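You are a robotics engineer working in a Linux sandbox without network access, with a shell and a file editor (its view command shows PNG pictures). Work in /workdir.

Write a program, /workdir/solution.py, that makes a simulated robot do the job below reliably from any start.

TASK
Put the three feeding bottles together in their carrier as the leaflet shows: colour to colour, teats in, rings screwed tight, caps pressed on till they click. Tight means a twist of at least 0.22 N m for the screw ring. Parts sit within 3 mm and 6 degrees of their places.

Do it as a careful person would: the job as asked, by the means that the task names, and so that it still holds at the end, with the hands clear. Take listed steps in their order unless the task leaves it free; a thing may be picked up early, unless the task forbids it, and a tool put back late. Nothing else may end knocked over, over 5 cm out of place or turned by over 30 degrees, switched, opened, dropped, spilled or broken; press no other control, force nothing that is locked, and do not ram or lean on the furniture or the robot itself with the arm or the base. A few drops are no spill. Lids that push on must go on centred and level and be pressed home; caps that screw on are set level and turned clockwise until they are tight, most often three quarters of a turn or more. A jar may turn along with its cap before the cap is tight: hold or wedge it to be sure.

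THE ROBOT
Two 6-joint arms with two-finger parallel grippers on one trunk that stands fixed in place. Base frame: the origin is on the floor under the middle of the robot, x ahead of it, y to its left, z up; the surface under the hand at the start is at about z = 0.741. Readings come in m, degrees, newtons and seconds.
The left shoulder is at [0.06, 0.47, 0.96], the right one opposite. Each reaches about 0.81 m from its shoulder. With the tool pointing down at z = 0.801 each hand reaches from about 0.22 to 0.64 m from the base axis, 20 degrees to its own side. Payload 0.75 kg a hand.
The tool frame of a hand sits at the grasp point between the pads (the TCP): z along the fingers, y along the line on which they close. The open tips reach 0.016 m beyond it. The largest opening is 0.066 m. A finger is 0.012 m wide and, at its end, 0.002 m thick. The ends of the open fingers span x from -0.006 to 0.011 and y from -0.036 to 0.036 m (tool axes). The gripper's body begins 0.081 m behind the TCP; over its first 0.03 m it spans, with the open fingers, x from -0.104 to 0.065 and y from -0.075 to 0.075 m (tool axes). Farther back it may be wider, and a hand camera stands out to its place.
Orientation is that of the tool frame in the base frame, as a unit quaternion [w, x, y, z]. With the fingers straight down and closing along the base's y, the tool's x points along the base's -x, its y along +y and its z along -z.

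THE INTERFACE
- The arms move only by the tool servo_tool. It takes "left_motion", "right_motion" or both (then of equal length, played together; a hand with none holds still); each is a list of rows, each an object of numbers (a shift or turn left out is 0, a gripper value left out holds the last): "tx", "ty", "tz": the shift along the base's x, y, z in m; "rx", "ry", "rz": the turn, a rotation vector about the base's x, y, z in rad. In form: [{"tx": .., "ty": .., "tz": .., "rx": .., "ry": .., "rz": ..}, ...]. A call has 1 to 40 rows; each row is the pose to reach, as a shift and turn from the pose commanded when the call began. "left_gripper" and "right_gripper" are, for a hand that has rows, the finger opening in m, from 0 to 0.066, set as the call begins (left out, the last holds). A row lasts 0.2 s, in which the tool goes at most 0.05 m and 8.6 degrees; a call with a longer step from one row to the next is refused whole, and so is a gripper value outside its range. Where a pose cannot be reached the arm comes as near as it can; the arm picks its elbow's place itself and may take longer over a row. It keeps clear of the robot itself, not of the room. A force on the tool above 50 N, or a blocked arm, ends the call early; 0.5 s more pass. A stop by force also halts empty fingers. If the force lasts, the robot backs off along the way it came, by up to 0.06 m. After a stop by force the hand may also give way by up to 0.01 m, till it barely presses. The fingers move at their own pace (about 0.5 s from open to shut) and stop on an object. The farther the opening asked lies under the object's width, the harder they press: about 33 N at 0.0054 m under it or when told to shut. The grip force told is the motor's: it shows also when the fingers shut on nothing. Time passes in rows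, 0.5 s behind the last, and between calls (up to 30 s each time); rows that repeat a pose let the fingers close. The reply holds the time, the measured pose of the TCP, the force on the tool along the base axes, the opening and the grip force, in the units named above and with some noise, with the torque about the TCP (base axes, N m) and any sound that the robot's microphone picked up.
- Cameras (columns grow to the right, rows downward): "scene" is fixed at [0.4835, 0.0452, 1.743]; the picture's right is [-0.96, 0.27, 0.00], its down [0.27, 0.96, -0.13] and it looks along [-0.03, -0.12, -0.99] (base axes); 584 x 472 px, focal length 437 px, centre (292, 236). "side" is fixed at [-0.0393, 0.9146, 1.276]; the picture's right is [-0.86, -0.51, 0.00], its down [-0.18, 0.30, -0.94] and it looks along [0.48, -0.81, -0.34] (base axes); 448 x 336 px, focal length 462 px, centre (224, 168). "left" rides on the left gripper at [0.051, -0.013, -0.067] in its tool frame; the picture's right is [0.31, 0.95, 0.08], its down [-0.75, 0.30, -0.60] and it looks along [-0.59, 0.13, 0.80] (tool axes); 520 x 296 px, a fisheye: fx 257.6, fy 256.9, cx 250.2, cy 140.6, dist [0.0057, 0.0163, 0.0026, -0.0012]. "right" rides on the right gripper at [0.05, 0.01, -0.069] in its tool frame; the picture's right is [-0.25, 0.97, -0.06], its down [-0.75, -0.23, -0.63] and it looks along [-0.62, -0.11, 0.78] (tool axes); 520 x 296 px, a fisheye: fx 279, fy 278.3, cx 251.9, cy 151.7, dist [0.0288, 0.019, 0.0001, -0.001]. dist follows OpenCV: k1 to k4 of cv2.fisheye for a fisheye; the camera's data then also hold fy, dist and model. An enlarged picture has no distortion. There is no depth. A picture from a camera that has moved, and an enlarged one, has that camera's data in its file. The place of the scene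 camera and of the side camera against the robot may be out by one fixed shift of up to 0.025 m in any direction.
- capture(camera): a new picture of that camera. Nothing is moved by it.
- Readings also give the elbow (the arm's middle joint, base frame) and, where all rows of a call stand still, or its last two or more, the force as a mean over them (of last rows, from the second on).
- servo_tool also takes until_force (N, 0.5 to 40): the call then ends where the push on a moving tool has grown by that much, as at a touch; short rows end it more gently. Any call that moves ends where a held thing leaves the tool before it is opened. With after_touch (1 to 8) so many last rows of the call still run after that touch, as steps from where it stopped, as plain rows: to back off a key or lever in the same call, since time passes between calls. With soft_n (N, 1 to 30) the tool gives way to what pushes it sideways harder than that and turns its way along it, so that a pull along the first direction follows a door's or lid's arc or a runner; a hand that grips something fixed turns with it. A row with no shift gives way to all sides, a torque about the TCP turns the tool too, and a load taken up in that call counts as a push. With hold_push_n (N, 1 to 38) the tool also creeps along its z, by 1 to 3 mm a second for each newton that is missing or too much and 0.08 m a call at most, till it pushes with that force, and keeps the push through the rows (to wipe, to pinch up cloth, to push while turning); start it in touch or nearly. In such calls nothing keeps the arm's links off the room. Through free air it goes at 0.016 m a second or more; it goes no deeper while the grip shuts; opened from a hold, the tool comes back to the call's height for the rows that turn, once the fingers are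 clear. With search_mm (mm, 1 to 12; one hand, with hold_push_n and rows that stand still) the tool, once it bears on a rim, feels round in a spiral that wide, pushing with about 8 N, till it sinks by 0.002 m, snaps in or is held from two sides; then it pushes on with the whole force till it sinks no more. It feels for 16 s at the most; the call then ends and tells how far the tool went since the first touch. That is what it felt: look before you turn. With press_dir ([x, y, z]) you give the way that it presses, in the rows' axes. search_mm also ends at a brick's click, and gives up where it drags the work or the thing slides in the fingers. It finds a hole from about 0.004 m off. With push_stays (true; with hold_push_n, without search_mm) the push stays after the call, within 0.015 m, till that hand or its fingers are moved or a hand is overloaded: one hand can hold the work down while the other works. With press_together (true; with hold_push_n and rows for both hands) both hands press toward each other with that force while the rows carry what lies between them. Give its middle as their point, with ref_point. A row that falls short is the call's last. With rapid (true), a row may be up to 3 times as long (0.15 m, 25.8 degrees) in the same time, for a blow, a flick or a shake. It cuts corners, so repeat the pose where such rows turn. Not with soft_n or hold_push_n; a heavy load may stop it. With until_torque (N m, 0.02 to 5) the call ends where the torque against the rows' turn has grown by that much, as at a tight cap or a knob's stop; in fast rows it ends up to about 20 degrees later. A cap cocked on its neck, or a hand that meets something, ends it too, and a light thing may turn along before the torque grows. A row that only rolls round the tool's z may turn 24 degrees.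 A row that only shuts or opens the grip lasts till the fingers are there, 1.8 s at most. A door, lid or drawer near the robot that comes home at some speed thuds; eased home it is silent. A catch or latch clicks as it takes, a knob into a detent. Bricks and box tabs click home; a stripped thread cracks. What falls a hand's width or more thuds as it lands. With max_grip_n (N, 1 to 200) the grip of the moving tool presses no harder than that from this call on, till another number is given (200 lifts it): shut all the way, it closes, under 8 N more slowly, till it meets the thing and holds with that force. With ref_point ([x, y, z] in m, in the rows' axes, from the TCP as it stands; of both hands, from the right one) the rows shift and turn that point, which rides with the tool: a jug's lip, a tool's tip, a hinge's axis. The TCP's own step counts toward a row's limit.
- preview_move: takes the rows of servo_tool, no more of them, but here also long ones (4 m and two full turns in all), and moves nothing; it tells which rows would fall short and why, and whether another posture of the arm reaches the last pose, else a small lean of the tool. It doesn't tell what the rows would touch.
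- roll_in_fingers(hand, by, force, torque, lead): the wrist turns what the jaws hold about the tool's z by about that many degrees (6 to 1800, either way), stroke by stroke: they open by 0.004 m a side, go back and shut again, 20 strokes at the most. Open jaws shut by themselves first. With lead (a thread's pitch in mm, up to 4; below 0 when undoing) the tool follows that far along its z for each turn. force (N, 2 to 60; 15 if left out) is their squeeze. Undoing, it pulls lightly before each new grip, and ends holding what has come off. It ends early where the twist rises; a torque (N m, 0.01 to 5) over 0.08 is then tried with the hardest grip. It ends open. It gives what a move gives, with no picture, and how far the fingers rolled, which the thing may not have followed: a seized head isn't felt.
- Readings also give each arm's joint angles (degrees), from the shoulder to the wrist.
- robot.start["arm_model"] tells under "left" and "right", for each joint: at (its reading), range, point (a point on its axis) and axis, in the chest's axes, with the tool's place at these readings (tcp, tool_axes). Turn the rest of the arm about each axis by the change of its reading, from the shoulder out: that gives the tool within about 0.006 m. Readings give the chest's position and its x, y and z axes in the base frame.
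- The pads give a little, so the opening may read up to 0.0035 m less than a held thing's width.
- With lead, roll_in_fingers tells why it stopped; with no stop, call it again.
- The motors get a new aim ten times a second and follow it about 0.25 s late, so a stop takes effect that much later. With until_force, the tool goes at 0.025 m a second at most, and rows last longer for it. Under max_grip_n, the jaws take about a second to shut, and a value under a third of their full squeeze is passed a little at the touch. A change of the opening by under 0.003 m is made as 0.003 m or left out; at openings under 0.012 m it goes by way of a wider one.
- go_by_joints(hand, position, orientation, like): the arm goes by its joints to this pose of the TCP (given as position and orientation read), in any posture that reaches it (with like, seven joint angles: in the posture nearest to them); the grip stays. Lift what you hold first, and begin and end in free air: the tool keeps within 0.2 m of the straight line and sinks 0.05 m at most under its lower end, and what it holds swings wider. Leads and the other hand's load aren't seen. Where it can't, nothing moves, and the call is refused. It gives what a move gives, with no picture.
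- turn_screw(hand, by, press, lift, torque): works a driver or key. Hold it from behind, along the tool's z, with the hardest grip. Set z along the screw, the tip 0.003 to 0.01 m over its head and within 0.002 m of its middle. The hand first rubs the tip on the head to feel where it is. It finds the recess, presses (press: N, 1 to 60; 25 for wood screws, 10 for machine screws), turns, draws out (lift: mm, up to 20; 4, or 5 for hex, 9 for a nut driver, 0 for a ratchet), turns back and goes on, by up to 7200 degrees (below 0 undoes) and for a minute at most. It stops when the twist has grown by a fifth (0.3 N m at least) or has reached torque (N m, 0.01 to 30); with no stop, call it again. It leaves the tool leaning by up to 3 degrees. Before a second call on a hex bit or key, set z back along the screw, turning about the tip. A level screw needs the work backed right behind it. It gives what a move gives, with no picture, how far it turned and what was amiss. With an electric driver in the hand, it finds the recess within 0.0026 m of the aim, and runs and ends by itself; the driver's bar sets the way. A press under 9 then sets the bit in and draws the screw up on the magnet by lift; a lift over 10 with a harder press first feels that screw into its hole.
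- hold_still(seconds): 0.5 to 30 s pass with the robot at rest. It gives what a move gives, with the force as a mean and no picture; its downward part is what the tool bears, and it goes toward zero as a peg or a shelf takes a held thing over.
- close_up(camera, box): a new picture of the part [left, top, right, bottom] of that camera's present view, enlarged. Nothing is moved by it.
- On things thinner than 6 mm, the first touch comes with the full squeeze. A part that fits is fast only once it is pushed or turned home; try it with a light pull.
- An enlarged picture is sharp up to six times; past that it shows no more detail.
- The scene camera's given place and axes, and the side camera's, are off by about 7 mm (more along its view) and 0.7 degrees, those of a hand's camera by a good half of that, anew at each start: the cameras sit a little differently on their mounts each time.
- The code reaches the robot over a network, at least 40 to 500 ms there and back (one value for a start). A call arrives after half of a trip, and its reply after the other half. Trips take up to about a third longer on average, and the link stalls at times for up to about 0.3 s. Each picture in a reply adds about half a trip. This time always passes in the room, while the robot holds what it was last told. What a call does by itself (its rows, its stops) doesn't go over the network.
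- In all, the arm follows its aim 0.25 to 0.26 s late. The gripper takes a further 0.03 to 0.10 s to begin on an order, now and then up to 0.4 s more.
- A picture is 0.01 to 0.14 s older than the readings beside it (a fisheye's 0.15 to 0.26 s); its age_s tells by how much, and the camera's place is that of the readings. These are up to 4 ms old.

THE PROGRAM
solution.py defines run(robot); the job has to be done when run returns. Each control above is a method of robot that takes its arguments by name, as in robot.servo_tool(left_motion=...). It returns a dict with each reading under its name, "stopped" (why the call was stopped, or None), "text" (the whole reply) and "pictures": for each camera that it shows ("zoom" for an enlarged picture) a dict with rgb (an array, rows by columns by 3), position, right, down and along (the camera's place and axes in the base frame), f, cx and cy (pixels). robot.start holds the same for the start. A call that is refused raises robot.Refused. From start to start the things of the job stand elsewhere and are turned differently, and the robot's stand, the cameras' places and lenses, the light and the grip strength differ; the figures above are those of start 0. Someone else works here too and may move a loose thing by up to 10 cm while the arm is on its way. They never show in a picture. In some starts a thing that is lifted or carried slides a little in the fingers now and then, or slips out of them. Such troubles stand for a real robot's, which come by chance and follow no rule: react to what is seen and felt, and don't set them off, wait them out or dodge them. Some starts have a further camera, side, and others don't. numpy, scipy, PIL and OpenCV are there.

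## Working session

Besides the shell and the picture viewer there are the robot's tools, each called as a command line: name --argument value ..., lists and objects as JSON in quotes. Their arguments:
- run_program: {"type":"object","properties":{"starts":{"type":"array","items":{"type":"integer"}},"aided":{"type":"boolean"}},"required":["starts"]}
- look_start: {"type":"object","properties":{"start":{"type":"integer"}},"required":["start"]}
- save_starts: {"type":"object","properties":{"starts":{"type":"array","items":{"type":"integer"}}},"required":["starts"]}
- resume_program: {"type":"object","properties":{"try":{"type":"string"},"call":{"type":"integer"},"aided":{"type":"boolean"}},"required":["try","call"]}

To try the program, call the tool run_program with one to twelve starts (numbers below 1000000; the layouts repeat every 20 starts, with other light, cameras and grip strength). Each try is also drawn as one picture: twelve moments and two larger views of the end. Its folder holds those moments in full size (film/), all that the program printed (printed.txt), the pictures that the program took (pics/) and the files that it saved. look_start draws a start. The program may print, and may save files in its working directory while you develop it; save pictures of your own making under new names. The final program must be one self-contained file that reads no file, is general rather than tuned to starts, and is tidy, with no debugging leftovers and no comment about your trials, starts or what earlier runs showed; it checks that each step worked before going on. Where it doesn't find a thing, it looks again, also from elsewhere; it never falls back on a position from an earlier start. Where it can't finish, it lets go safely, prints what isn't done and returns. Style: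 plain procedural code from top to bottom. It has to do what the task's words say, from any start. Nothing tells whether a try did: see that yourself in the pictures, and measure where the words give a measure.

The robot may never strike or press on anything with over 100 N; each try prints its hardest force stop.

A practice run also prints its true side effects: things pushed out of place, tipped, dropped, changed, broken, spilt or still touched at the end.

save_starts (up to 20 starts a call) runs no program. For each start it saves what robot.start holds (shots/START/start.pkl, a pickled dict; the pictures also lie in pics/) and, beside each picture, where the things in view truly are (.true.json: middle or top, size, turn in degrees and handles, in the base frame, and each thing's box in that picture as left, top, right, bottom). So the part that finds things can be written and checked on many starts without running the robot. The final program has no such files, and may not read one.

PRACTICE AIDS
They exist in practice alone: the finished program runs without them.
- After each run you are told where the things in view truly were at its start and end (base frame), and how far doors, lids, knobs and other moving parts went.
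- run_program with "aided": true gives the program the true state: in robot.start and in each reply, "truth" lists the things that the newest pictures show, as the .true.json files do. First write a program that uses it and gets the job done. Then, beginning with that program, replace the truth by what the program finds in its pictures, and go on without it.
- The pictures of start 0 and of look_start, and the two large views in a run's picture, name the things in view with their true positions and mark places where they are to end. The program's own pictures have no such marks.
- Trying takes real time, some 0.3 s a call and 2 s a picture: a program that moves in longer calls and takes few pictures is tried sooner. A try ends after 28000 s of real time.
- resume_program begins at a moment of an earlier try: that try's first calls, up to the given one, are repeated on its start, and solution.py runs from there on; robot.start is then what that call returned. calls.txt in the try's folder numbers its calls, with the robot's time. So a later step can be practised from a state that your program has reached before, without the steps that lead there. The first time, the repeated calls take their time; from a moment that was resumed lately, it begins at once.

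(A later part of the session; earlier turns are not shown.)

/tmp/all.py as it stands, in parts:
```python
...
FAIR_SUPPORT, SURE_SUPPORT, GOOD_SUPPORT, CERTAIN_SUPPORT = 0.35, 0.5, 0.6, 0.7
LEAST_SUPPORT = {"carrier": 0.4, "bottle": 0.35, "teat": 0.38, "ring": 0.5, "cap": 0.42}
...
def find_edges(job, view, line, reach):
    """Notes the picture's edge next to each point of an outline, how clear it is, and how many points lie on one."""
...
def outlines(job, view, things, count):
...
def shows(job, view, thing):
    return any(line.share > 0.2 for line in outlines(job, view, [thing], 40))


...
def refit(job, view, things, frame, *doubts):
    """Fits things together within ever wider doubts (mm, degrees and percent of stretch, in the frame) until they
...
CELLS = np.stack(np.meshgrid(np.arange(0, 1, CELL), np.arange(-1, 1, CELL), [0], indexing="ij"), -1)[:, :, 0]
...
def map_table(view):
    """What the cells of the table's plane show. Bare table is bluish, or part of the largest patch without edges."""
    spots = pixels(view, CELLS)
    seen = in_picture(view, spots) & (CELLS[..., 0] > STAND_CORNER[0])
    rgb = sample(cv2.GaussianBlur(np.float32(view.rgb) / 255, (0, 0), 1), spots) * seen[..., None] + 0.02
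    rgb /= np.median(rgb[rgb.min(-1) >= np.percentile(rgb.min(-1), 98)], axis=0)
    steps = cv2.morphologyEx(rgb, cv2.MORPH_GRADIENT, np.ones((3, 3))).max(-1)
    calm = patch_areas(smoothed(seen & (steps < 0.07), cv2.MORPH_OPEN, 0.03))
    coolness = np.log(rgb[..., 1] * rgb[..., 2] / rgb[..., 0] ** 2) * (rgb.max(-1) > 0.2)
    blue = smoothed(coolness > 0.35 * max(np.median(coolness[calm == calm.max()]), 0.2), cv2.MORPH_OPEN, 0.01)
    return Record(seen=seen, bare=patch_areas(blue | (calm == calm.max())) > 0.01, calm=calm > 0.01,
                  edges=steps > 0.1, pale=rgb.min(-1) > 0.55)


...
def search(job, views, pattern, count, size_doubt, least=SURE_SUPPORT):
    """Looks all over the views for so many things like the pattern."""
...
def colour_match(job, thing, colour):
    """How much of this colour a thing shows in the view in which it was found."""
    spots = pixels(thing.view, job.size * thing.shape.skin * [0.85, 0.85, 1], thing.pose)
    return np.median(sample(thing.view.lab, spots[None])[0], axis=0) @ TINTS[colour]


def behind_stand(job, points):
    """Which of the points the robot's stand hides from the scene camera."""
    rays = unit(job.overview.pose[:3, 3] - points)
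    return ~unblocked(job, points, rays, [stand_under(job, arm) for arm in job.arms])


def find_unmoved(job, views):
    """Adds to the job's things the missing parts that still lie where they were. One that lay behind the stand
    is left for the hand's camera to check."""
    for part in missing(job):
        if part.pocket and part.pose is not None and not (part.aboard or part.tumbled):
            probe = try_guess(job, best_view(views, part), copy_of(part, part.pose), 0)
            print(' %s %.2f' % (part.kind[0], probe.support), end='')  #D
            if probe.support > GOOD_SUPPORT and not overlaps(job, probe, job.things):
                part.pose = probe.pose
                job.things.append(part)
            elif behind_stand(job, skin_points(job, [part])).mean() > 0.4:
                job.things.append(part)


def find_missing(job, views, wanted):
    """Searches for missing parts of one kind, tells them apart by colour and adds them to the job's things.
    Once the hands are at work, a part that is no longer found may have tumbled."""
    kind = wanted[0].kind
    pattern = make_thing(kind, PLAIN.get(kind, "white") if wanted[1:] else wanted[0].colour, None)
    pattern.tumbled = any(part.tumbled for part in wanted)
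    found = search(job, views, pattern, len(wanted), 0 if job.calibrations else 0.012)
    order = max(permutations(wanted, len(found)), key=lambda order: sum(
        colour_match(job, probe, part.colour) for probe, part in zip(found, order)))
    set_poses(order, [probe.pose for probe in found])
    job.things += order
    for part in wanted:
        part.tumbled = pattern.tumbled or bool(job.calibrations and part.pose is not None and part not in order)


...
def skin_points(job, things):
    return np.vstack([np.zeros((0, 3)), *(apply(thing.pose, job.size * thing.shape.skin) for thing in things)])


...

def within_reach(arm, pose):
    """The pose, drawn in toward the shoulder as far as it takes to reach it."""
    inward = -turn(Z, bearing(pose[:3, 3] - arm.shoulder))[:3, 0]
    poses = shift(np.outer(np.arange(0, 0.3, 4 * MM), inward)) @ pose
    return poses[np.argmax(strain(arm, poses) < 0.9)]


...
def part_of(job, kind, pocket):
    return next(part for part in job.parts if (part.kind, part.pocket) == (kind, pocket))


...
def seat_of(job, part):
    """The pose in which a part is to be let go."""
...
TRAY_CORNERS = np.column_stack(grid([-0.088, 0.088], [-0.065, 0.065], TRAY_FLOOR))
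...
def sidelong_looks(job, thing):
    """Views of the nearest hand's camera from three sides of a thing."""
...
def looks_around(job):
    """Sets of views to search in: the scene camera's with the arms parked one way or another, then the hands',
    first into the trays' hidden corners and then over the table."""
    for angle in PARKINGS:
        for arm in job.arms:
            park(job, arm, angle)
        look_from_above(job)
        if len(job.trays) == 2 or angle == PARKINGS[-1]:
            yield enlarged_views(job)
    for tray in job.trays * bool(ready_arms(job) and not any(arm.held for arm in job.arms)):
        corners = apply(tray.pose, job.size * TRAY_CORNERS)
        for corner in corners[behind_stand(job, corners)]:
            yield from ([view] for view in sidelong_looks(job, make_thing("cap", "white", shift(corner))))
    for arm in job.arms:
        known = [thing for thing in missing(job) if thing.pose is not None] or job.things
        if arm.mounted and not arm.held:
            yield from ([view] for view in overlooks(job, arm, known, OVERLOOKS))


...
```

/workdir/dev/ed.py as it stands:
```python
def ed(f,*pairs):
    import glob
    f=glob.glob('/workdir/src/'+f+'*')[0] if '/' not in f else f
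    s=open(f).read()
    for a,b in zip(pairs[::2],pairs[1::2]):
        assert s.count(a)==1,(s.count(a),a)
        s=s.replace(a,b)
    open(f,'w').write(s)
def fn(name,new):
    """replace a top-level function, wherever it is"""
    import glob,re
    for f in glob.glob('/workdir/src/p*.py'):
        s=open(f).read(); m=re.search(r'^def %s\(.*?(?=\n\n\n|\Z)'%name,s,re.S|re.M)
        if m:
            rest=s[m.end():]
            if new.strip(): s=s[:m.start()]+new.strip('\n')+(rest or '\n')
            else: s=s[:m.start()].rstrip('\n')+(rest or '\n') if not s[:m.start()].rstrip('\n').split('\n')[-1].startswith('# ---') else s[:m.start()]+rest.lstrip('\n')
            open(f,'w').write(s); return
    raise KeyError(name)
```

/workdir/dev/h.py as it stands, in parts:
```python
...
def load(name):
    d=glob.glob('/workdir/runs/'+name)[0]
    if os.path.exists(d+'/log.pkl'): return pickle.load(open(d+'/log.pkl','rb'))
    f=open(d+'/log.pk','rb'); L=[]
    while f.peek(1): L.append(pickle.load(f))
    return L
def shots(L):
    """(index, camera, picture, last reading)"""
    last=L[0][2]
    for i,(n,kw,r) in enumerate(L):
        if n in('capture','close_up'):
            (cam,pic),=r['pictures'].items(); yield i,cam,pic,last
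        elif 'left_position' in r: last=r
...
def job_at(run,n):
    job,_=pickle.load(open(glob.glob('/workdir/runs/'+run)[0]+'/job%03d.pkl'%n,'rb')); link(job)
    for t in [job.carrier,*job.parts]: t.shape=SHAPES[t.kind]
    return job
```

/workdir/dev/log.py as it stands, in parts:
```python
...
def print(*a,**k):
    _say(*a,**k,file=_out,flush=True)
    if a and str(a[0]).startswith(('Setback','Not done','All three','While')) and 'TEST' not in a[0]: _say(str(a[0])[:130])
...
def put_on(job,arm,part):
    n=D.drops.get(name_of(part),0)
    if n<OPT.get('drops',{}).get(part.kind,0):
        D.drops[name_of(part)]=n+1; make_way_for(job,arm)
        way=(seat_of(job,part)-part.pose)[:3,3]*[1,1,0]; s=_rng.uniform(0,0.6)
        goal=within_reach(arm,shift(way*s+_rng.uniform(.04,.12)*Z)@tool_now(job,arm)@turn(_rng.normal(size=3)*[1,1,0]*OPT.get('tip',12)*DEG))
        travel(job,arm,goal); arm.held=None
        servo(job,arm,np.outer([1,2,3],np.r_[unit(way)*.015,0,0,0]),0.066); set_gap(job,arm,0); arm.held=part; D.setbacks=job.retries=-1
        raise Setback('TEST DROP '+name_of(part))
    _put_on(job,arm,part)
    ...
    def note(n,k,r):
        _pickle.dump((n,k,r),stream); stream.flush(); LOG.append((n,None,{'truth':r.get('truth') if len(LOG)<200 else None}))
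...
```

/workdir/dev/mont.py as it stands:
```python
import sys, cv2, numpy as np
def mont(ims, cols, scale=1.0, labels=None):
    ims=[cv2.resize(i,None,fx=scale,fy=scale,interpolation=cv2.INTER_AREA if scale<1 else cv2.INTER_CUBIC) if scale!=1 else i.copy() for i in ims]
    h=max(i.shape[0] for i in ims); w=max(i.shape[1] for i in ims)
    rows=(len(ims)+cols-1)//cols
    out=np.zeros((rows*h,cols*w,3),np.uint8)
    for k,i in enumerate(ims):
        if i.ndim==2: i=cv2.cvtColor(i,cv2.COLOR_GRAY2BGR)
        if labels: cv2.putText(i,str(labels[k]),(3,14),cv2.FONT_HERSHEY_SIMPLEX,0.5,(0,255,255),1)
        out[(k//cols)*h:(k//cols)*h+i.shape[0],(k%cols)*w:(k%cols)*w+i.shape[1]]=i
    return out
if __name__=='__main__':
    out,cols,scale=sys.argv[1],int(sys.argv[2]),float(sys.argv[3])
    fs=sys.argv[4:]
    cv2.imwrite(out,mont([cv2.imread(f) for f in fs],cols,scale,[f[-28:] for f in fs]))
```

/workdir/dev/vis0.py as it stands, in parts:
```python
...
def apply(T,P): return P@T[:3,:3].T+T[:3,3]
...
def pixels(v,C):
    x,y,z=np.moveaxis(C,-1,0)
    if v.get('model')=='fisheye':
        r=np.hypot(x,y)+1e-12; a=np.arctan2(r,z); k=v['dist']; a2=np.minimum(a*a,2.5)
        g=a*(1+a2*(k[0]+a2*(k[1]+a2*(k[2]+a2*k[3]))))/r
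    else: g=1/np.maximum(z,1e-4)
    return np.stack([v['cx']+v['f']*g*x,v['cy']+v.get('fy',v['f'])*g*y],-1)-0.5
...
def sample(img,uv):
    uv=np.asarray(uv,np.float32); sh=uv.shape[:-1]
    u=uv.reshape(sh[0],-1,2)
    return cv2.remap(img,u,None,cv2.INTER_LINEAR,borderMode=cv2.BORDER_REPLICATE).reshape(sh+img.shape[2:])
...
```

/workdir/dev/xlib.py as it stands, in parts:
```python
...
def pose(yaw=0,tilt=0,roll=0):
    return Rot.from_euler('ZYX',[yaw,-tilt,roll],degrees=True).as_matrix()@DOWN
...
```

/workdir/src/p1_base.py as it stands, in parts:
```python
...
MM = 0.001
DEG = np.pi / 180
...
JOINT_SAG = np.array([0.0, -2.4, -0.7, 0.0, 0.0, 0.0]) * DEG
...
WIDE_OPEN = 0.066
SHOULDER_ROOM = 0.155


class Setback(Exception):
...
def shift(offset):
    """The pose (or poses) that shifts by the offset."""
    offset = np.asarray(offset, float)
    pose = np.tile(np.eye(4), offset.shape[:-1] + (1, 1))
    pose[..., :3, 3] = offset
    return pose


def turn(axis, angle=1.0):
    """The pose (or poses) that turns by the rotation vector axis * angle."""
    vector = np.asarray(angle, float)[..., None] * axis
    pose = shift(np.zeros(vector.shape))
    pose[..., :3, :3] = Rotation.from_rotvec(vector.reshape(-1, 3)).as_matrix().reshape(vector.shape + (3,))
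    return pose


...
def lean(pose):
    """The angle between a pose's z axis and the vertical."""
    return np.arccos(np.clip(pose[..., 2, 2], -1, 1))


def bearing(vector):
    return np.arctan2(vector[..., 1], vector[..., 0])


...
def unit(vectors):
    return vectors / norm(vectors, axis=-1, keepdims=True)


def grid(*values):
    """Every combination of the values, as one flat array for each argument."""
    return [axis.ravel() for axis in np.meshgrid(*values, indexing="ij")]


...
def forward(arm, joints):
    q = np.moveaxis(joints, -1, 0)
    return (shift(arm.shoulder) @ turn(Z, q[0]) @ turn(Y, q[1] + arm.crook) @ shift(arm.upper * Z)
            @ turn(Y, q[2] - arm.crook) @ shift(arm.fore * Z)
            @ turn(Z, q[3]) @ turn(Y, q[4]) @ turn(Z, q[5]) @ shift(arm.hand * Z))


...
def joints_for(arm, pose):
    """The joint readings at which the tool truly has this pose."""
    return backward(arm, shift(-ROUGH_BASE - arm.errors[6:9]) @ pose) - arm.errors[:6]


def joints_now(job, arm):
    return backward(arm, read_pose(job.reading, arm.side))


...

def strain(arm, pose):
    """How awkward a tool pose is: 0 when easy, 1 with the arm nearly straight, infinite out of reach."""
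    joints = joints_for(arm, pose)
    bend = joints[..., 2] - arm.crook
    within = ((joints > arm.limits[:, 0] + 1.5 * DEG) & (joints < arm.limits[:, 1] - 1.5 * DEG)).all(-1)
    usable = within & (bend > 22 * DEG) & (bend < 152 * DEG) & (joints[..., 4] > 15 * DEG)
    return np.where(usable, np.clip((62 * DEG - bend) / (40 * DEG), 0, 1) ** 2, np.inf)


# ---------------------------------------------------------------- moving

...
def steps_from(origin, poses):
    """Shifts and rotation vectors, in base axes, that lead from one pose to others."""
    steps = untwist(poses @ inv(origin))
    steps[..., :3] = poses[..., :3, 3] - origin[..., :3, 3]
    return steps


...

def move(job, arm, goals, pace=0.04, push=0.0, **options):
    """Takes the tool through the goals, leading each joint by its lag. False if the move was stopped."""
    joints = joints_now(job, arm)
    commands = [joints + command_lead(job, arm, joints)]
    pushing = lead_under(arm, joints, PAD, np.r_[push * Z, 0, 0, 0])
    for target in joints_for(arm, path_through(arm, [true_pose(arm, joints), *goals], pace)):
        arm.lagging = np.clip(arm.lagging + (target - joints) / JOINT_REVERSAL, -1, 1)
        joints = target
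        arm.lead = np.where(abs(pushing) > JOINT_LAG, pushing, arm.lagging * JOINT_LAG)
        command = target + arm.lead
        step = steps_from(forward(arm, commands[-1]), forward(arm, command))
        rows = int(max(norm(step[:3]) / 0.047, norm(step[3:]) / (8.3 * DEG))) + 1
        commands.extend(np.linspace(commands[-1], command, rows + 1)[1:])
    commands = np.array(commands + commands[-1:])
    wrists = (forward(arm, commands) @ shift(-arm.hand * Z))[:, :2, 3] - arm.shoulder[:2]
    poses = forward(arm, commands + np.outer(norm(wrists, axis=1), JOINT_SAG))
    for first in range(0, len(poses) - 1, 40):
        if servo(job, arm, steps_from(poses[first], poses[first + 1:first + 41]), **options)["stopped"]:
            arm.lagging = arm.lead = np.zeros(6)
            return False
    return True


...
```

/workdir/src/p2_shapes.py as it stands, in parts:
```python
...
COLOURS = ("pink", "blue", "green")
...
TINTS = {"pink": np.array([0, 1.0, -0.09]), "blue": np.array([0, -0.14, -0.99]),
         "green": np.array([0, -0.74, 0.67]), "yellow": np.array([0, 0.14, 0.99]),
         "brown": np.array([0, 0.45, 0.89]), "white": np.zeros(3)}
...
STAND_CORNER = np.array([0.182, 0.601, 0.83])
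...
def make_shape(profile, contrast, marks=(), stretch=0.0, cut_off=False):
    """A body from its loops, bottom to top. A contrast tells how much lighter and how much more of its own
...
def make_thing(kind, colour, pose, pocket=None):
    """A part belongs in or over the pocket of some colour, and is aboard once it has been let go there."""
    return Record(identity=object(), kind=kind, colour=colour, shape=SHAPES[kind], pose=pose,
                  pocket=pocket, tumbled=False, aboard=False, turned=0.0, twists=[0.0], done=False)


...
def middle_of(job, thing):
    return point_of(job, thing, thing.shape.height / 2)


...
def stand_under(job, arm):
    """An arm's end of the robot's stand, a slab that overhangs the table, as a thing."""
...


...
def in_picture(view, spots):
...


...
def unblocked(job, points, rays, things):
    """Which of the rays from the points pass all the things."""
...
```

```bash
cd /workdir && grep -E "missing|====|Setback|attitudes|fit cap|grasp.*site 1[1-9]" runs/066_start3256/out.txt | cut -c1-170 | uniq | awk 'NR<=14 || /pink cap/{p=p||/pink cap/} NR<=14||p' | head -60; ls runs/065_start3179/pics | grep png | sort -n | awk -F_ '$1>=695 && $1<=935' | grep -v -E "zoom|scene" | tr '\n' ' '
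```

```text
   ring 0.90#0 0.88#1 0.87#2 next 0.00   teat 0.94#1 0.90#0 0.85#2 next 0.00   bottle 0.81#0 0.79#2 0.78#1 next 0.00   cap 0.84#0 0.75#1 next 0.21 missing [('cap', 'pink'
   tray 0.95#0 0.67#1 next 0.42   cap  next 0.21 missing [('cap', 'pink')]
   tray 0.94#0 0.70#3 next 0.41   cap  next 0.26 missing [('cap', 'pink')]
   tray 0.95#0 0.89#1 next 0.00   cap  next 0.22 missing [('cap', 'pink')]
 b 0.84 b 0.83 b 0.91 t 0.92 t 0.88 t 0.87 r 0.93 r 0.88 r 0.95 c 0.83 c 0.89   cap  next 0.22 missing [('cap', 'pink')]
   tray 0.95#0 0.72#1 next 0.00   cap  next 0.27 missing [('cap', 'pink')]
   tray 0.95#0 0.67#2 next 0.43   cap  next 0.21 missing [('cap', 'pink')]
   tray 0.95#0 0.89#1 next 0.00   cap  next 0.21 missing [('cap', 'pink')]
   cap  next 0.15 missing [('cap', 'pink')]
   cap  next 0.19 missing [('cap', 'pink')]
   cap  next 0.18 missing [('cap', 'pink')]
   cap  next 0.12 missing [('cap', 'pink')]
   cap  next 0.23 missing [('cap', 'pink')]
   cap  next 0.22 missing [('cap', 'pink')]
==== pink cap call 712 t 1224
      attitudes [(0.29, 88, -35), (0.18, 130, -32), (0.1, 124, -29), (0.1, 100, 90), (0.1, 100, 60), (0.1, 100, 30)]
   grasp right cost 0.99 tilt 19 strain 0.01 crowd 0.02 site 11 hold 69 [  28.   49.   70.   19.   73. -125.]
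    #720 fit cap sup 0.00 share 0.81 d[ 0.3  0.1 -0.  -0.  -0.  -0. ] E[328.9 425.9   8.1] tilt 0/88
    #720 fit cap sup 0.23 share 0.53 d[ 15.  -15.5 -16.8   0.4   0.4   0. ] E[343.7 410.3  -8.7] tilt 0/89
    #720 fit cap sup 0.00 share 0.79 d[ 1.   1.2 -0.2  0.3  0.3 -0.6] E[329.6 426.9   7.9] tilt 0/89
Setback: the pink cap isn't where it was
 c 0.87 c 0.88   cap  next 0.43 missing [('cap', 'pink')]
   tray 0.97#0 0.68#1 next 0.44   cap  next 0.43 missing [('cap', 'pink')]
   tray 0.98#0 0.68#2 next 0.43   cap  next 0.47 missing [('cap', 'pink')]
   tray 0.97#0 0.90#1 next 0.00   cap  next 0.45 missing [('cap', 'pink')]
   cap  next 0.38 missing [('cap', 'pink')]
   cap  next 0.46 missing [('cap', 'pink')]
   cap  next 0.47 missing [('cap', 'pink')]
   cap  next 0.44 missing [('cap', 'pink')]
   cap  next 0.36 missing [('cap', 'pink')]
   cap  next 0.41 missing [('cap', 'pink')]
   cap 0.52#16 next 0.42 missing []
==== pink cap call 767 t 1362
      attitudes [(0.28, 145, 143), (0.18, 145, 144), (0.17, 135, 145), (0.17, 135, 145), (0.16, 136, 145), (0.15, 92, -123)]
   grasp right cost 2.89 tilt 43 strain 0.01 crowd 0.00 site 11 hold 105 [ 27.  53.  70. -51.  30.  91.]
    #775 fit cap sup 0.01 share 0.66 d[-5.3  4.2 -1.  -1.7 -3.4 -1.4] E[364.9 484.   -3.7] tilt 0/149
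    #775 fit cap sup 0.26 share 0.69 d[  9.    0.4 -13.4  -0.4   0.6   0.5] E[379.2 480.3 -16.1] tilt 0/145
    #775 fit cap sup 0.03 share 0.74 d[ 0.9  1.6 -6.5 -2.5 -1.6  0.8] E[371.1 481.5  -9.2] tilt 0/148
Setback: the pink cap isn't where it was
 c 0.83 c 0.89   cap  next 0.43 missing [('cap', 'pink')]
   tray 0.97#0 0.69#4 next 0.44   cap  next 0.42 missing [('cap', 'pink')]
   tray 0.97#0 0.66#2 next 0.42   cap  next 0.47 missing [('cap', 'pink')]
   tray 0.97#0 0.83#1 next 0.00   cap  next 0.43 missing [('cap', 'pink')]
   cap  next 0.43 missing [('cap', 'pink')]
   cap  next 0.45 missing [('cap', 'pink')]
   cap 0.53#0 next 0.45 missing []
==== pink cap call 812 t 1458
      attitudes [(0.27, 78, 55), (0.27, 76, 55), (0.21, 126, -31), (0.21, 126, -32), (0.2, 126, -31), (0.2, 126, -32)]
   grasp right cost 1.89 tilt 14 strain 0.00 crowd 0.10 site 18 hold 62 [ 30.  40.  86.  -5.  68. 157.]
    #820 fit cap sup 0.06 share 0.79 d[-2.8 -3.1  0.5 -0.2  0.2 -0.1] E[299.9 361.    7.8] tilt 0/76
    #820 fit cap sup 0.33 share 0.57 d[ 10.7  25.7 -12.8  -0.    0.2  -0.5] E[313.4 389.8  -5.5] tilt 0/76
    #820 fit cap sup 0.08 share 0.81 d[  0.4 -18.6   1.  -16.5  14.8  -6.6] E[303.1 345.5   8.3] tilt 0/98
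Setback: the pink cap isn't where it was
 c 0.82 c 0.88   cap  next 0.44 missing [('cap', 'pink')]
   tray 0.97#0 0.69#1 next 0.44   cap  next 0.43 missing [('cap', 'pink')]
   tray 0.97#0 0.69#2 next 0.42   cap  next 0.49 missing [('cap', 'pink')]
   tray 0.97#0 0.88#1 next 0.00   cap  next 0.44 missing [('cap', 'pink')]
   cap  next 0.37 missing [('cap', 'pink')]
   cap  next 0.45 missing [('cap', 'pink')]
   cap  next 0.47 missing [('cap', 'pink')]
695_right.png 697_right.png 702_right.png 704_right.png 709_right.png 715_right.png 720_right.png 722_right.png 731_right.png 733_right.png 735_right.png 741_right.png 743_right.png 748_right.png 755_right.png 760_right.png 762_right.png 772_right.png 808_left.png 810_left.png 813_right.png 815_right.png 817_right.png 819_right.png 856_left.png 858_left.png 860_left.png 862_left.png 864_left.png 866_left.png 868_left.png 871_right.png 874_right.png 876_right.png 878_right.png 915_left.png 917_left.png 919_left.png 921_left.png 923_left.png 925_left.png 927_left.png 929_left.png 932_right.png 935_right.png 
```

```bash
cd /workdir/runs/065_start3179/pics && python3 ../../../dev/mont.py /workdir/v/a.png 3 0.85 743_right.png 748_right.png 755_right.png 760_right.png 762_right.png 772_right.png $(ls | grep png | sort -n | awk -F_ '$1>772 && $1<790' | grep right) 813_right.png 817_right.png 819_right.png 874_right.png 878_right.png 939_right.png; ls | grep png | sort -n | awk -F_ '$1>=755 && $1<=825' | tr '\n' ' '; cd /workdir; python3 - <<'E'
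exec(open('/workdir/dev/h.py').read())
f=open('/workdir/runs/066_start3256/log.pk','rb'); L=[pickle.load(f) for _ in range(135)]
S=[(i,c,p) for i,c,p,r in shots(L)]
print([(i,c) for i,c,p in S if c not in('zoom',)])
E
```

```text
755_right.png 760_right.png 762_right.png 772_right.png 778_scene.png 779_zoom.png 780_zoom.png 781_zoom.png 782_zoom.png 783_zoom.png 786_scene.png 787_zoom.png 788_zoom.png 789_zoom.png 790_zoom.png 791_zoom.png 794_scene.png 795_zoom.png 796_zoom.png 797_zoom.png 798_zoom.png 801_scene.png 802_zoom.png 803_zoom.png 804_zoom.png 805_zoom.png 806_zoom.png 808_left.png 810_left.png 813_right.png 815_right.png 817_right.png 819_right.png 825_scene.png [(3, 'scene'), (10, 'scene'), (17, 'scene'), (24, 'scene'), (30, 'right'), (32, 'right'), (34, 'right'), (36, 'right'), (38, 'right'), (40, 'right'), (42, 'right'), (44, 'right'), (46, 'scene'), (53, 'scene'), (60, 'scene'), (67, 'scene'), (73, 'right'), (75, 'right'), (77, 'right'), (79, 'right'), (81, 'right'), (83, 'right'), (85, 'right'), (87, 'right'), (89, 'right'), (91, 'right'), (93, 'right'), (96, 'right'), (98, 'right'), (100, 'right'), (102, 'right'), (107, 'right'), (109, 'right'), (114, 'right'), (125, 'right'), (130, 'right'), (132, 'right'), (134, 'right')]
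```

View /workdir/v/a.png

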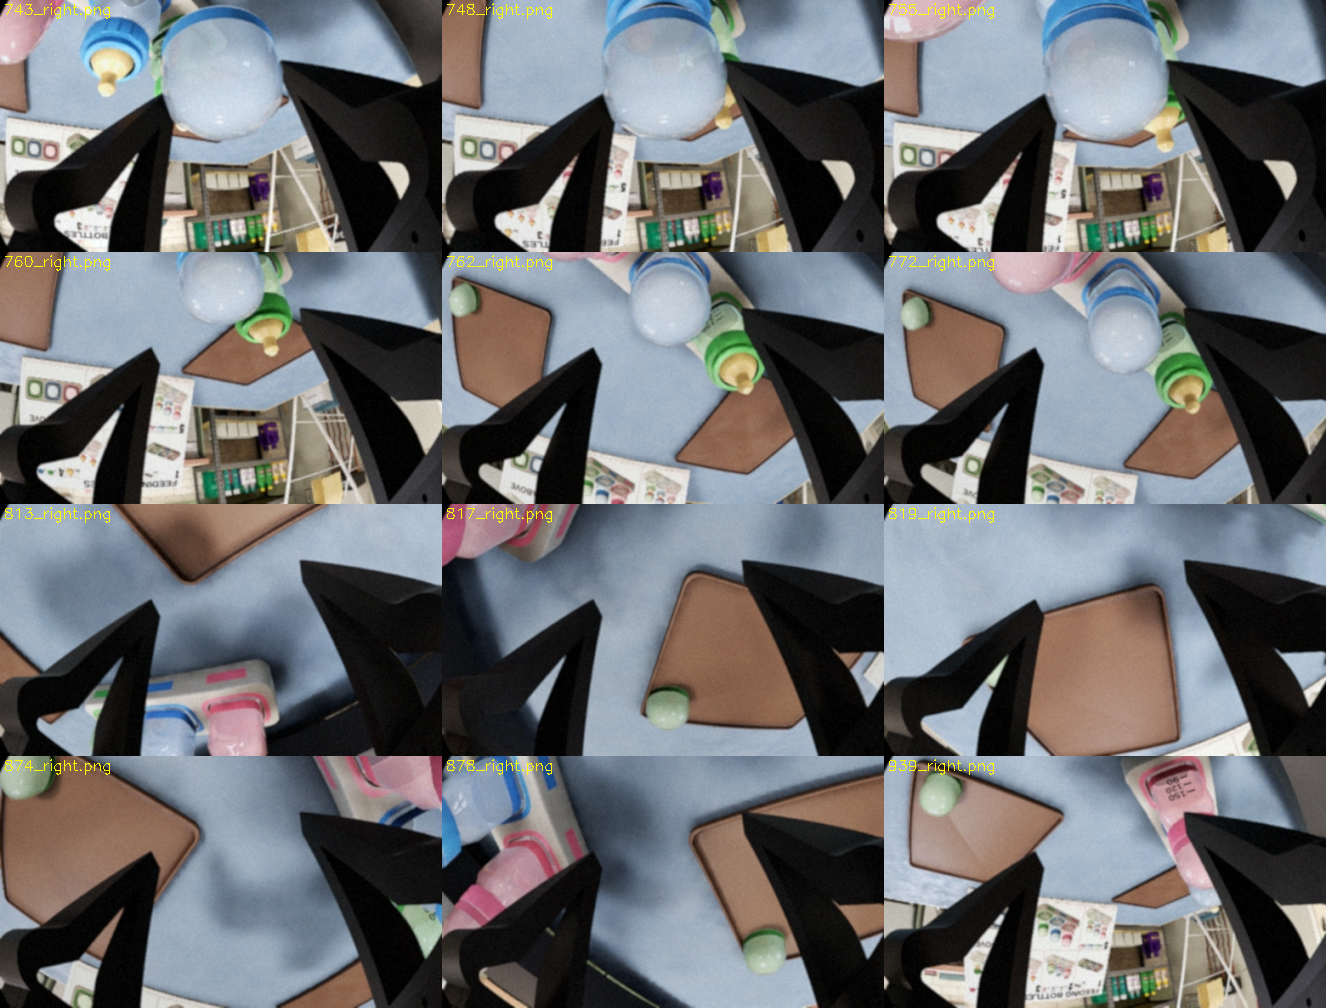

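```bash
cd /workdir; python3 - <<'E'
exec(open('/workdir/dev/h.py').read())
f=open('/workdir/runs/066_start3256/log.pk','rb'); L=[pickle.load(f) for _ in range(110)]
S={i:p for i,c,p,r in shots(L)}
for i in (67,68,69,70,71,73,75,77,79): cv2.imwrite('/tmp/%d.png'%i,cv2.resize(S[i]['rgb'][...,::-1].astype(np.uint8),(420,300)))
pickle.dump(L,open('/tmp/L3256.pkl','wb'))
n=sorted(int(x[-7:-4]) for x in glob.glob('runs/066_start3256/job*.pkl')); print(n)
job=job_at('066_start3256',n[0])
for tray in job.trays:
    c=apply(tray.pose,job.size*TRAY_CORNERS); print(c*1000,behind_stand(job,c))
print(job.overview.pose[:3,3])
E
python3 dev/mont.py v/a.png 3 1 /tmp/{67,68,69,70,71,73,75,77,79}.png
```

```text
[87, 98, 130, 162, 194, 222, 249, 276, 430, 570, 712, 720, 767, 775, 812, 820, 867, 875, 912, 920]
[[ 679.29 -237.77    4.  ]
 [ 604.28 -347.05    4.  ]
 [ 535.08 -138.77    4.  ]
 [ 460.06 -248.05    4.  ]] [False False False False]
[[ 361.84 -650.73    4.  ]
 [ 267.71 -742.72    4.  ]
 [ 239.64 -525.69    4.  ]
 [ 145.51 -617.68    4.  ]] [False False False False]
[-0.05 -0.45  1.17]
```

View /workdir/v/a.png

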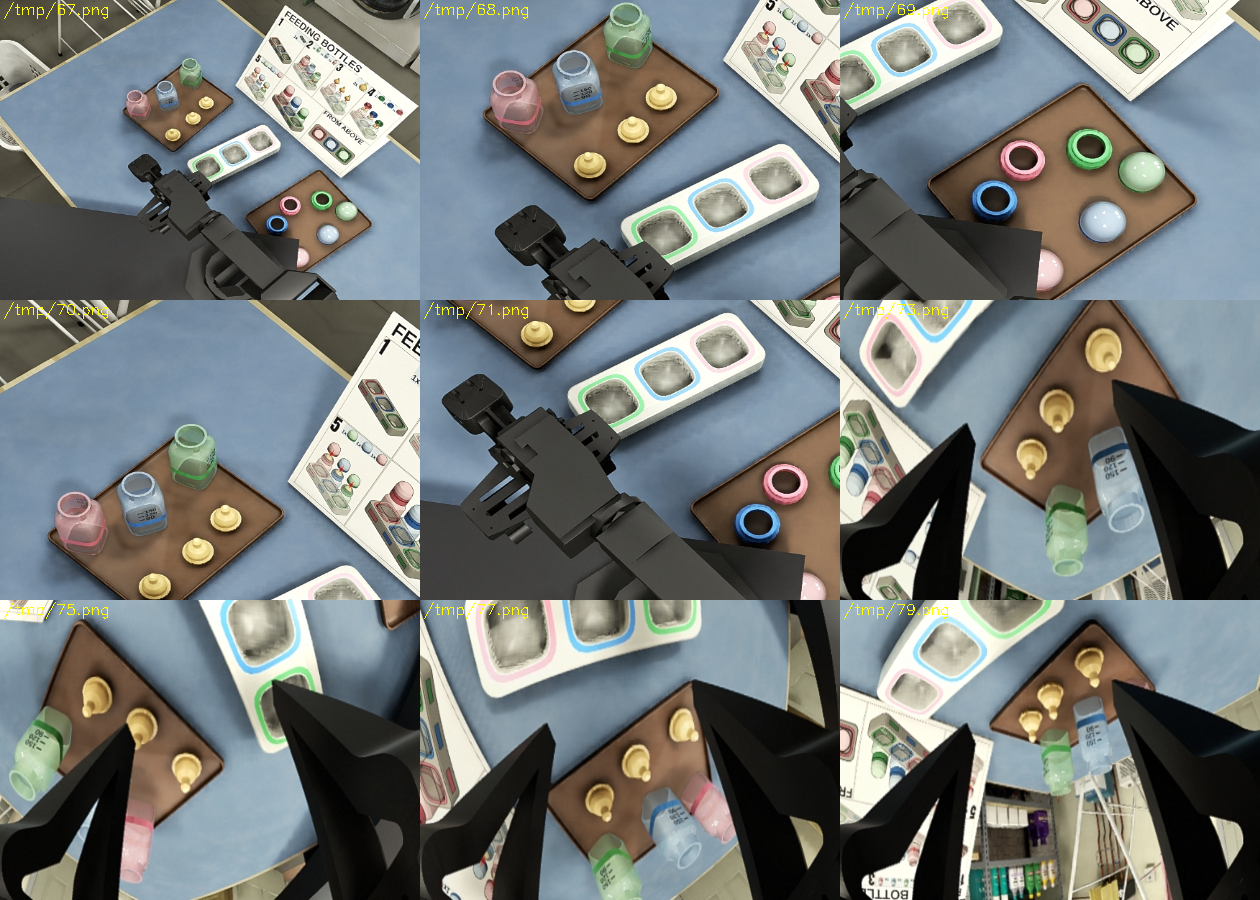

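```bash
cd /workdir/runs/065_start3256; sed -n 535,562p calls.txt | tr '\n' ';'; cd pics; L=$(ls | grep png | sort -n | tail -32); echo $L; python3 - <<'E'
import json,glob
F=sorted(glob.glob('*_right.json'),key=lambda f:int(f.split('_')[0]))
for f in F[9:16]+F[-5:]:
    d=json.load(open(f)); print(f,d['position'],d['along'])
E
```

```text
535 869.0 s close_up;536 869.1 s close_up;537 869.2 s close_up;538 869.3 s close_up;539 878.4 s servo_tool;540 882.7 s servo_tool;541 882.8 s capture;542 884.3 s close_up;543 884.3 s close_up;544 884.4 s close_up;545 884.5 s close_up;546 892.3 s servo_tool;547 895.5 s servo_tool;548 895.5 s capture;549 896.4 s close_up;550 896.5 s close_up;551 896.6 s close_up;552 896.6 s close_up;553 905.1 s servo_tool;554 905.2 s capture;555 912.7 s servo_tool;556 912.8 s capture;557 919.8 s servo_tool;558 919.9 s capture;559 927.6 s servo_tool;560 927.6 s capture;561 933.0 s hold_still;562 934.6 s hold_still;466_right.png 468_right.png 474_right.png 481_right.png 486_right.png 489_right.png 515_right.png 559_right.png 573_scene.png 574_zoom.png 575_zoom.png 576_zoom.png 577_zoom.png 580_scene.png 581_zoom.png 582_zoom.png 583_zoom.png 584_zoom.png 587_scene.png 588_zoom.png 589_zoom.png 590_zoom.png 591_zoom.png 594_scene.png 595_zoom.png 596_zoom.png 597_zoom.png 598_zoom.png 600_right.png 602_right.png 604_right.png 606_right.png
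086_right.json [0.3954, -0.3139, 0.9868] [0.6111, 0.0596, -0.7893]
089_right.json [0.4767, -0.4546, 0.9837] [-0.1256, 0.6212, -0.7736]
091_right.json [0.4566, -0.4708, 0.9915] [0.2292, 0.5564, -0.7987]
094_right.json [0.2435, -0.364, 0.9487] [0.9044, 0.1561, -0.397]
096_right.json [0.2616, -0.3341, 0.9522] [0.3494, -0.8146, -0.463]
099_right.json [0.4439, -0.4123, 0.9815] [-0.4097, -0.4737, -0.7797]
102_right.json [0.1185, -0.5493, 0.9433] [0.9388, 0.1328, -0.3178]
559_right.json [0.4646, -0.4444, 0.9457] [-0.5744, 0.2494, -0.7797]
600_right.json [0.2284, -0.4434, 0.9826] [0.5691, -0.1677, -0.805]
602_right.json [0.3587, -0.5521, 0.9835] [0.0076, 0.6417, -0.7669]
604_right.json [0.3369, -0.5612, 0.9907] [0.345, 0.4941, -0.7981]
606_right.json [-0.1487, -0.5362, 0.9816] [0.9071, 0.0266, -0.42]
```

```bash
cd /workdir && cp -r src src_bak8 && python3 - <<'E'
exec(open('/workdir/dev/ed.py').read())
fn('strain','''def strain(arm, pose):
    """How awkward a tool pose is: 0 when easy, 1 with the arm nearly straight; infinite out of reach, and with the
    wrist over or behind the shoulder."""
    joints = joints_for(arm, pose)
    bend = joints[..., 2] - arm.crook
    within = ((joints > arm.limits[:, 0] + 1.5 * DEG) & (joints < arm.limits[:, 1] - 1.5 * DEG)).all(-1)
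    ahead = (abs(joints[..., 0]) < 105 * DEG) & (wrist_reach(arm, joints) > 0.12)
    usable = within & ahead & (bend > 22 * DEG) & (bend < 152 * DEG) & (joints[..., 4] > 15 * DEG)
    return np.where(usable, np.clip((62 * DEG - bend) / (40 * DEG), 0, 1) ** 2, np.inf)
''')
ed('p1','''def strain(arm, pose):''','''def wrist_reach(arm, joints):
    """How far the wrist is from the shoulder, seen from above."""
    return arm.upper * np.sin(joints[..., 1] + arm.crook) + arm.fore * np.sin(joints[..., 1] + joints[..., 2])


def strain(arm, pose):''',
'''        command = target + arm.lead
        step = steps_from(forward(arm, commands[-1]), forward(arm, command))
        rows = int(max(norm(step[:3]) / 0.047, norm(step[3:]) / (8.3 * DEG))) + 1
        commands.extend(np.linspace(commands[-1], command, rows + 1)[1:])
    commands = np.array(commands + commands[-1:])
    wrists = (forward(arm, commands) @ shift(-arm.hand * Z))[:, :2, 3] - arm.shoulder[:2]
    poses = forward(arm, commands + np.outer(norm(wrists, axis=1), JOINT_SAG))
''','''        commands.extend(rows_between(arm, commands[-1], target + arm.lead))
    poses = commanded_poses(arm, np.array(commands + commands[-1:]))
''',
'''def move(job, arm''','''def commanded_poses(arm, commands):
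    return forward(arm, commands + np.outer(wrist_reach(arm, commands), JOINT_SAG))


def rows_between(arm, first, last):
    """The joints' commands that lead from one to another, in steps that are short enough for a row each."""
    commands = np.array([first, last])
    while True:
        poses = commanded_poses(arm, commands)
        if (norm(steps_from(poses[:-1], poses[1:]).reshape(-1, 2, 3), axis=-1) < LONGEST_ROW).all():
            return commands[1:]
        commands = np.linspace(first, last, len(commands) + 1)


def move(job, arm''',
'SHOULDER_ROOM = 0.155\n','SHOULDER_ROOM = 0.155\nLONGEST_ROW = (0.047, 8.3 * DEG)\n')
fn('within_reach','''def within_reach(arm, pose):
    """The pose, shifted level by as little as it takes to reach it; toward the shoulder if that will do."""
    ways, angles = grid(np.arange(0, 0.4, 4 * MM), np.arange(0, 360, 45) * DEG)
    poses = shift(ways[:, None] * turn(Z, bearing(arm.shoulder - pose[:3, 3]) + angles)[:, :3, 0]) @ pose
    return poses[np.argmax(strain(arm, poses) < 0.9)]
''')
ed('p4','(CELLS[..., 0] > STAND_CORNER[0])\n','(abs(CELLS) > STAND_CORNER).any(-1)\n')
fn('behind_stand','''def hidden_share(job, thing):
    """How much of a thing the robot's stand hides from the scene camera, or lies outside its picture."""
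    view, points = job.overview, skin_points(job, [thing])
    free = unblocked(job, points, unit(view.pose[:3, 3] - points), [stand_under(job, arm) for arm in job.arms])
    return 1 - np.mean(free & in_picture(view, pixels(view, points)))
''')
ed('p4','''One that lay behind the stand
    is left''','''One that lay hidden
    is left''','behind_stand(job, skin_points(job, [part])).mean() > 0.4','hidden_share(job, part) > 0.25',
'''    Once the hands are at work, a part that is no longer found may have tumbled."""''',
'''    Once the hands are at work, a part that is no longer found may have tumbled. As many things look a little like
    a tumbled part, doubtful finds are followed up only after a search for good ones has come to nothing."""''',
'''    found = search(job, views, pattern, len(wanted), 0 if job.calibrations else 0.012)
''','''    least = GOOD_SUPPORT if pattern.tumbled and job.retries % 4 < 2 else SURE_SUPPORT
    found = search(job, views, pattern, len(wanted), 0 if job.calibrations else 0.012, least)
''')
ed('p7','''        corners = apply(tray.pose, job.size * TRAY_CORNERS)
        for corner in corners[behind_stand(job, corners)]:
            yield from ([view] for view in sidelong_looks(job, make_thing("cap", "white", shift(corner))))
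''','''        for corner in apply(tray.pose, job.size * TRAY_CORNERS):
            nook = make_thing("cap", "white", shift(corner))
            if hidden_share(job, nook) > 0.15:
                yield from ([view] for view in sidelong_looks(job, nook))
''')
E
cat > dev/ab.py <<'E'
# support of a part that is NOT on its place, in the last view of the step before
exec(open('/workdir/dev/h.py').read())
import re
NEXT=dict(bottle='teat',teat='ring',ring='cap')
R={}
for d in sorted(sum([glob.glob('/workdir/runs/%s*'%p) for p in sys.argv[1:]],[])):
    steps=re.findall(r'==== (\w+) (\w+) call (\d+)',open(d+'/out.txt').read())
    for (c,k,_),(c2,k2,n) in zip(steps,steps[1:]):
        if k not in NEXT or (c,k)==(c2,k2): continue
        try: job=job_at(os.path.basename(d),int(n))
        except Exception: continue
        part=part_of(job,NEXT[k],c); seat=seat_of(job,part)
        views=[a.last_view for a in job.arms if getattr(a,'last_view',None) is not None and a.last_view.lab is not None]
        view=min(views,key=lambda v:norm(v.pose[:3,3]+.11*v.pose[:3,2]-seat[:3,3]))
        part.pose=seat
        if not shows(job,view,part): continue
        s=refit(job, view, [part], shift(middle_of(job, part)),[2, 2, 2, 3, 3, 2], [3, 3, 3, 8, 8, 3], [5, 5, 5, 15, 15, 5])
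        R.setdefault(part.kind,[]).append(s)
for k,v in R.items(): print(k,len(v),LEAST_SUPPORT[k],np.percentile(v,[10,50,75,90,100]))
E
python3 dev/ab.py 053 066; grep -h -B1 "      miss" runs/0[56]*/out.txt | grep -o "fit [a-z]* sup [0-9.]*" | python3 -c "
import sys,numpy as np
R={}
for l in sys.stdin: R.setdefault(l.split()[1],[]).append(float(l.split()[3]))
for k,v in R.items(): print(k,len(v),np.percentile(v,[0,5,25,50]))"
```

```text
teat 42 0.38 [0.26 0.46 0.53 0.61 0.7 ]
ring 42 0.5 [0.21 0.32 0.38 0.41 0.46]
cap 40 0.42 [0.1  0.27 0.35 0.42 0.6 ]
bottle 92 [0.31 0.59 0.67 0.72]
teat 90 [0.63   0.7245 0.77   0.8   ]
ring 89 [0.75 0.81 0.85 0.88]
cap 158 [0.26 0.55 0.63 0.68]
```

```bash
cd /workdir && python3 - <<'E'
s=open('dev/ab.py').read()
s=s.replace("        R.setdefault(part.kind,[]).append(s)\n","""        def note(key,part,s):
            miss = shift(-job.size * part.shape.height / 2 * Z) @ inv(seat_of(job, part)) @ shift(middle_of(job, part)); part.view=view
            m=[colour_match(job,part,x) for x in (*COLOURS,'yellow')]
            own=colour_match(job,part,part.colour)
            R.setdefault(key,[]).append((s,norm(miss[:2,3])*1e3,miss[2,3]*1e3,lean(part.pose)/DEG,own,own-sorted(m)[-2 if own==max(m) else -1]))
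        note('no '+part.kind,part,s)
        job=job_at(os.path.basename(d),int(n)); part=part_of(job,k,c); s=refit(job, view, [part], shift(middle_of(job, part)),[2, 2, 2, 3, 3, 2], [3, 3, 3, 8, 8, 3], [5, 5, 5, 15, 15, 5]); note(k,part,s)
""").replace("print(k,len(v),LEAST_SUPPORT[k],np.percentile(v,[10,50,75,90,100]))","print(k,len(v),*np.percentile(v,[0,50,100],axis=0).T, 'pass',sum(r[0]>LEAST_SUPPORT[k.split()[-1]] and r[1]<3 and r[2]<3 and (r[3]<6 or 'cap' in k) for r in v),sum(r[0]>LEAST_SUPPORT[k.split()[-1]] and r[1]<3 and abs(r[2])<3 and (r[3]<6 or 'cap' in k) for r in v))")
open('dev/ab.py','w').write(s)
E
python3 dev/ab.py 053 066
```

```text
no teat 42 [0.1  0.46 0.7 ] [0.   0.34 1.11] [-1.85 -0.63  0.79] [0.   1.09 3.37] [-13.84   2.57  16.29] [-27.67  -5.59   8.62] pass 32 32
bottle 42 [0.55 0.72 0.83] [0.05 0.36 1.48] [-2.03  0.07  1.98] [0.04 0.27 0.95] [ 0.06 12.48 30.46] [-8.33  6.9  17.67] pass 42 42
no ring 42 [0.1  0.32 0.46] [ 0.    6.28 10.77] [-10.61  -4.26   3.61] [ 0.05  8.25 14.85] [-18.95   1.69  23.08] [-41.67  -8.17   6.89] pass 0 0
teat 42 [0.73 0.79 0.96] [0.1  0.7  2.71] [-1.03  0.39  2.09] [0.09 0.45 1.58] [17.42 32.24 44.04] [ 1.95  8.96 19.54] pass 42 42
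no cap 40 [0.1  0.27 0.6 ] [ 0.    2.26 11.13] [-22.38  -0.01   3.44] [ 0.    1.9  26.07] [-5.84  5.32 65.82] [-13.34   0.86  28.38] pass 1 0
ring 40 [0.78 0.85 0.9 ] [0.03 0.52 3.11] [-6.98 -4.86 -3.05] [0.85 1.56 2.26] [13.87 27.17 64.94] [-0.47 19.95 30.27] pass 39 0
```

```bash
cd /workdir && cat >> dev/ab.py <<'E'
for k in('no teat','teat'):
    v=np.array(R[k]); v=v[np.argsort(v[:,4])]; print(k); print((v[-9:] if 'no' in k else v[:9])[:,[0,4,5]].T)
E
python3 dev/ab.py 053 066 063 050 051 052 049 043 044 045 | tail -8
```

```text
Traceback (most recent call last):
  File "/workdir/dev/ab.py", line 7, in <module>
    steps=re.findall(r'==== (\w+) (\w+) call (\d+)',open(d+'/out.txt').read())
                                                    ~~~~^^^^^^^^^^^^^^
FileNotFoundError: [Errno 2] No such file or directory: '/workdir/runs/049_start2003/out.txt'
```

```bash
cd /workdir && python3 dev/ab.py 053 066 063 050 051 052 043 2>&1| tail -14 | cut -c1-200
```

```text
no ring 95 [0.1  0.31 0.86] [ 0.    6.09 10.77] [-10.98  -4.2   16.25] [ 0.    6.39 23.56] [-29.27   1.89  23.08] [-58.53  -5.3   17.95] pass 0 0
teat 95 [0.1  0.79 0.96] [  0.1    0.67 429.84] [ -1.03   0.53 109.66] [0.04 0.42 8.23] [-22.62  31.43  46.4 ] [-45.25   8.51  19.54] pass 93 93
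no cap 88 [0.1  0.26 0.73] [ 0.    2.28 14.87] [-22.56  -0.14   3.44] [ 0.    2.05 26.84] [-5.84  5.79 65.82] [-16.12   0.86  32.14] pass 1 0
ring 88 [0.77 0.84 0.92] [0.03 0.64 6.65] [-6.98 -4.83 -3.05] [0.85 1.56 2.26] [13.64 29.16 64.94] [-0.47 23.7  38.95] pass 84 0
no teat 91 [0.1  0.47 0.76] [0.   0.41 1.8 ] [-2.06 -0.61  0.79] [0.   1.12 3.95] [-13.84   0.61  16.57] [-27.67  -8.04   8.62] pass 77 77
bottle 91 [0.54 0.72 0.83] [0.05 0.42 1.71] [-2.03  0.08  1.98] [0.03 0.26 1.88] [ 0.06 12.44 30.46] [-8.55  8.81 18.81] pass 91 91
no teat
[[  0.53   0.67   0.1    0.45   0.1    0.25   0.65   0.4    0.35]
 [ 11.99  12.35  12.72  13.7   14.    14.82  14.91  16.29  16.57]
 [-13.48  -8.04   4.95  -4.4    0.24   0.89  -6.55   8.62   8.27]]
teat
[[  0.3    0.1    0.47   0.8    0.86   0.95   0.94   0.82   0.73]
 [-22.62   3.07   5.42  17.42  17.43  17.63  18.29  20.3   20.33]
 [-45.25  -0.64   1.88   5.05   4.37   4.24   2.67   8.11   9.05]]
```

```bash
cd /workdir && cat > dev/ab2.py <<'E'
exec(open('/workdir/dev/h.py').read())
import re
R={}
TIP=make_shape([(19, 14.3), (24, 10.6), (27, 5.7), (34, 5.7), (37, 6), (40.5, 4.5), (42, 2)], (0.5, 0.8))
for d in sorted(sum([glob.glob('/workdir/runs/%s*'%p) for p in sys.argv[1:]],[])):
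    steps=re.findall(r'==== (\w+) (\w+) call (\d+)',open(d+'/out.txt').read())
    for (c,k,_),(c2,k2,n) in zip(steps,steps[1:]):
        if k not in('bottle','teat') or (c,k)==(c2,k2): continue
        try: job=job_at(os.path.basename(d),int(n))
        except Exception: continue
        part=part_of(job,'teat',c); seat=seat_of(job,part)
        views=[a.last_view for a in job.arms if getattr(a,'last_view',None) is not None and a.last_view.lab is not None]
        view=min(views,key=lambda v:norm(v.joints-joints_now(job,v.arm)))
        part.pose=seat
        if not shows(job,view,part): continue
        s=refit(job, view, [part], shift(middle_of(job, part)),[2, 2, 2, 3, 3, 2], [3, 3, 3, 8, 8, 3], [5, 5, 5, 15, 15, 5])
        line,=outlines(job,view,[part],80); top=line.points[:,2]>.025
        for a in('points','inward','contrasts','marked'): setattr(line,a,getattr(line,a)[top])
        line.support=0
        if top.sum(): find_edges(job,view,line,3)
        part.view=view; b=part_of(job,'bottle',c); b.view=view
        med=lambda t:np.median(sample(view.lab,pixels(view,job.size*t.shape.skin*[.85,.85,1],t.pose)[None])[0],axis=0)
        dv=med(part)-med(b)
        R.setdefault(k,[]).append((s,line.support,top.sum(),dv@unit(TINTS['yellow']-TINTS[c]),dv@TINTS['yellow']))
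for k,v in R.items(): print(k,len(v)); print(np.percentile(v,[0,2,5,50,95,98,100],axis=0).T)
E
python3 dev/ab2.py 053 066 063 050 051 052 043 2>&1| tail -14 | cut -c1-200
```

```text
teat 95
[[  0.1    0.72   0.73   0.79   0.94   0.95   0.96]
 [  0.     0.     0.     0.74   0.94   0.96   0.98]
 [  0.     0.     0.     5.     9.     9.     9.  ]
 [ -3.05   1.22   2.63  19.98  40.76  44.56  51.46]
 [-12.15   1.22   2.4   23.17  40.75  44.55  51.45]]
bottle 91
[[ 0.1   0.1   0.25  0.47  0.67  0.7   0.76]
 [ 0.    0.    0.    0.03  0.22  0.25  0.59]
 [ 0.    0.    0.5   7.   12.   14.   14.  ]
 [-2.83 -2.71 -1.75  0.93  7.81 10.59 12.02]
 [-8.2  -7.7  -7.18 -0.51  4.35  4.95  6.49]]
```

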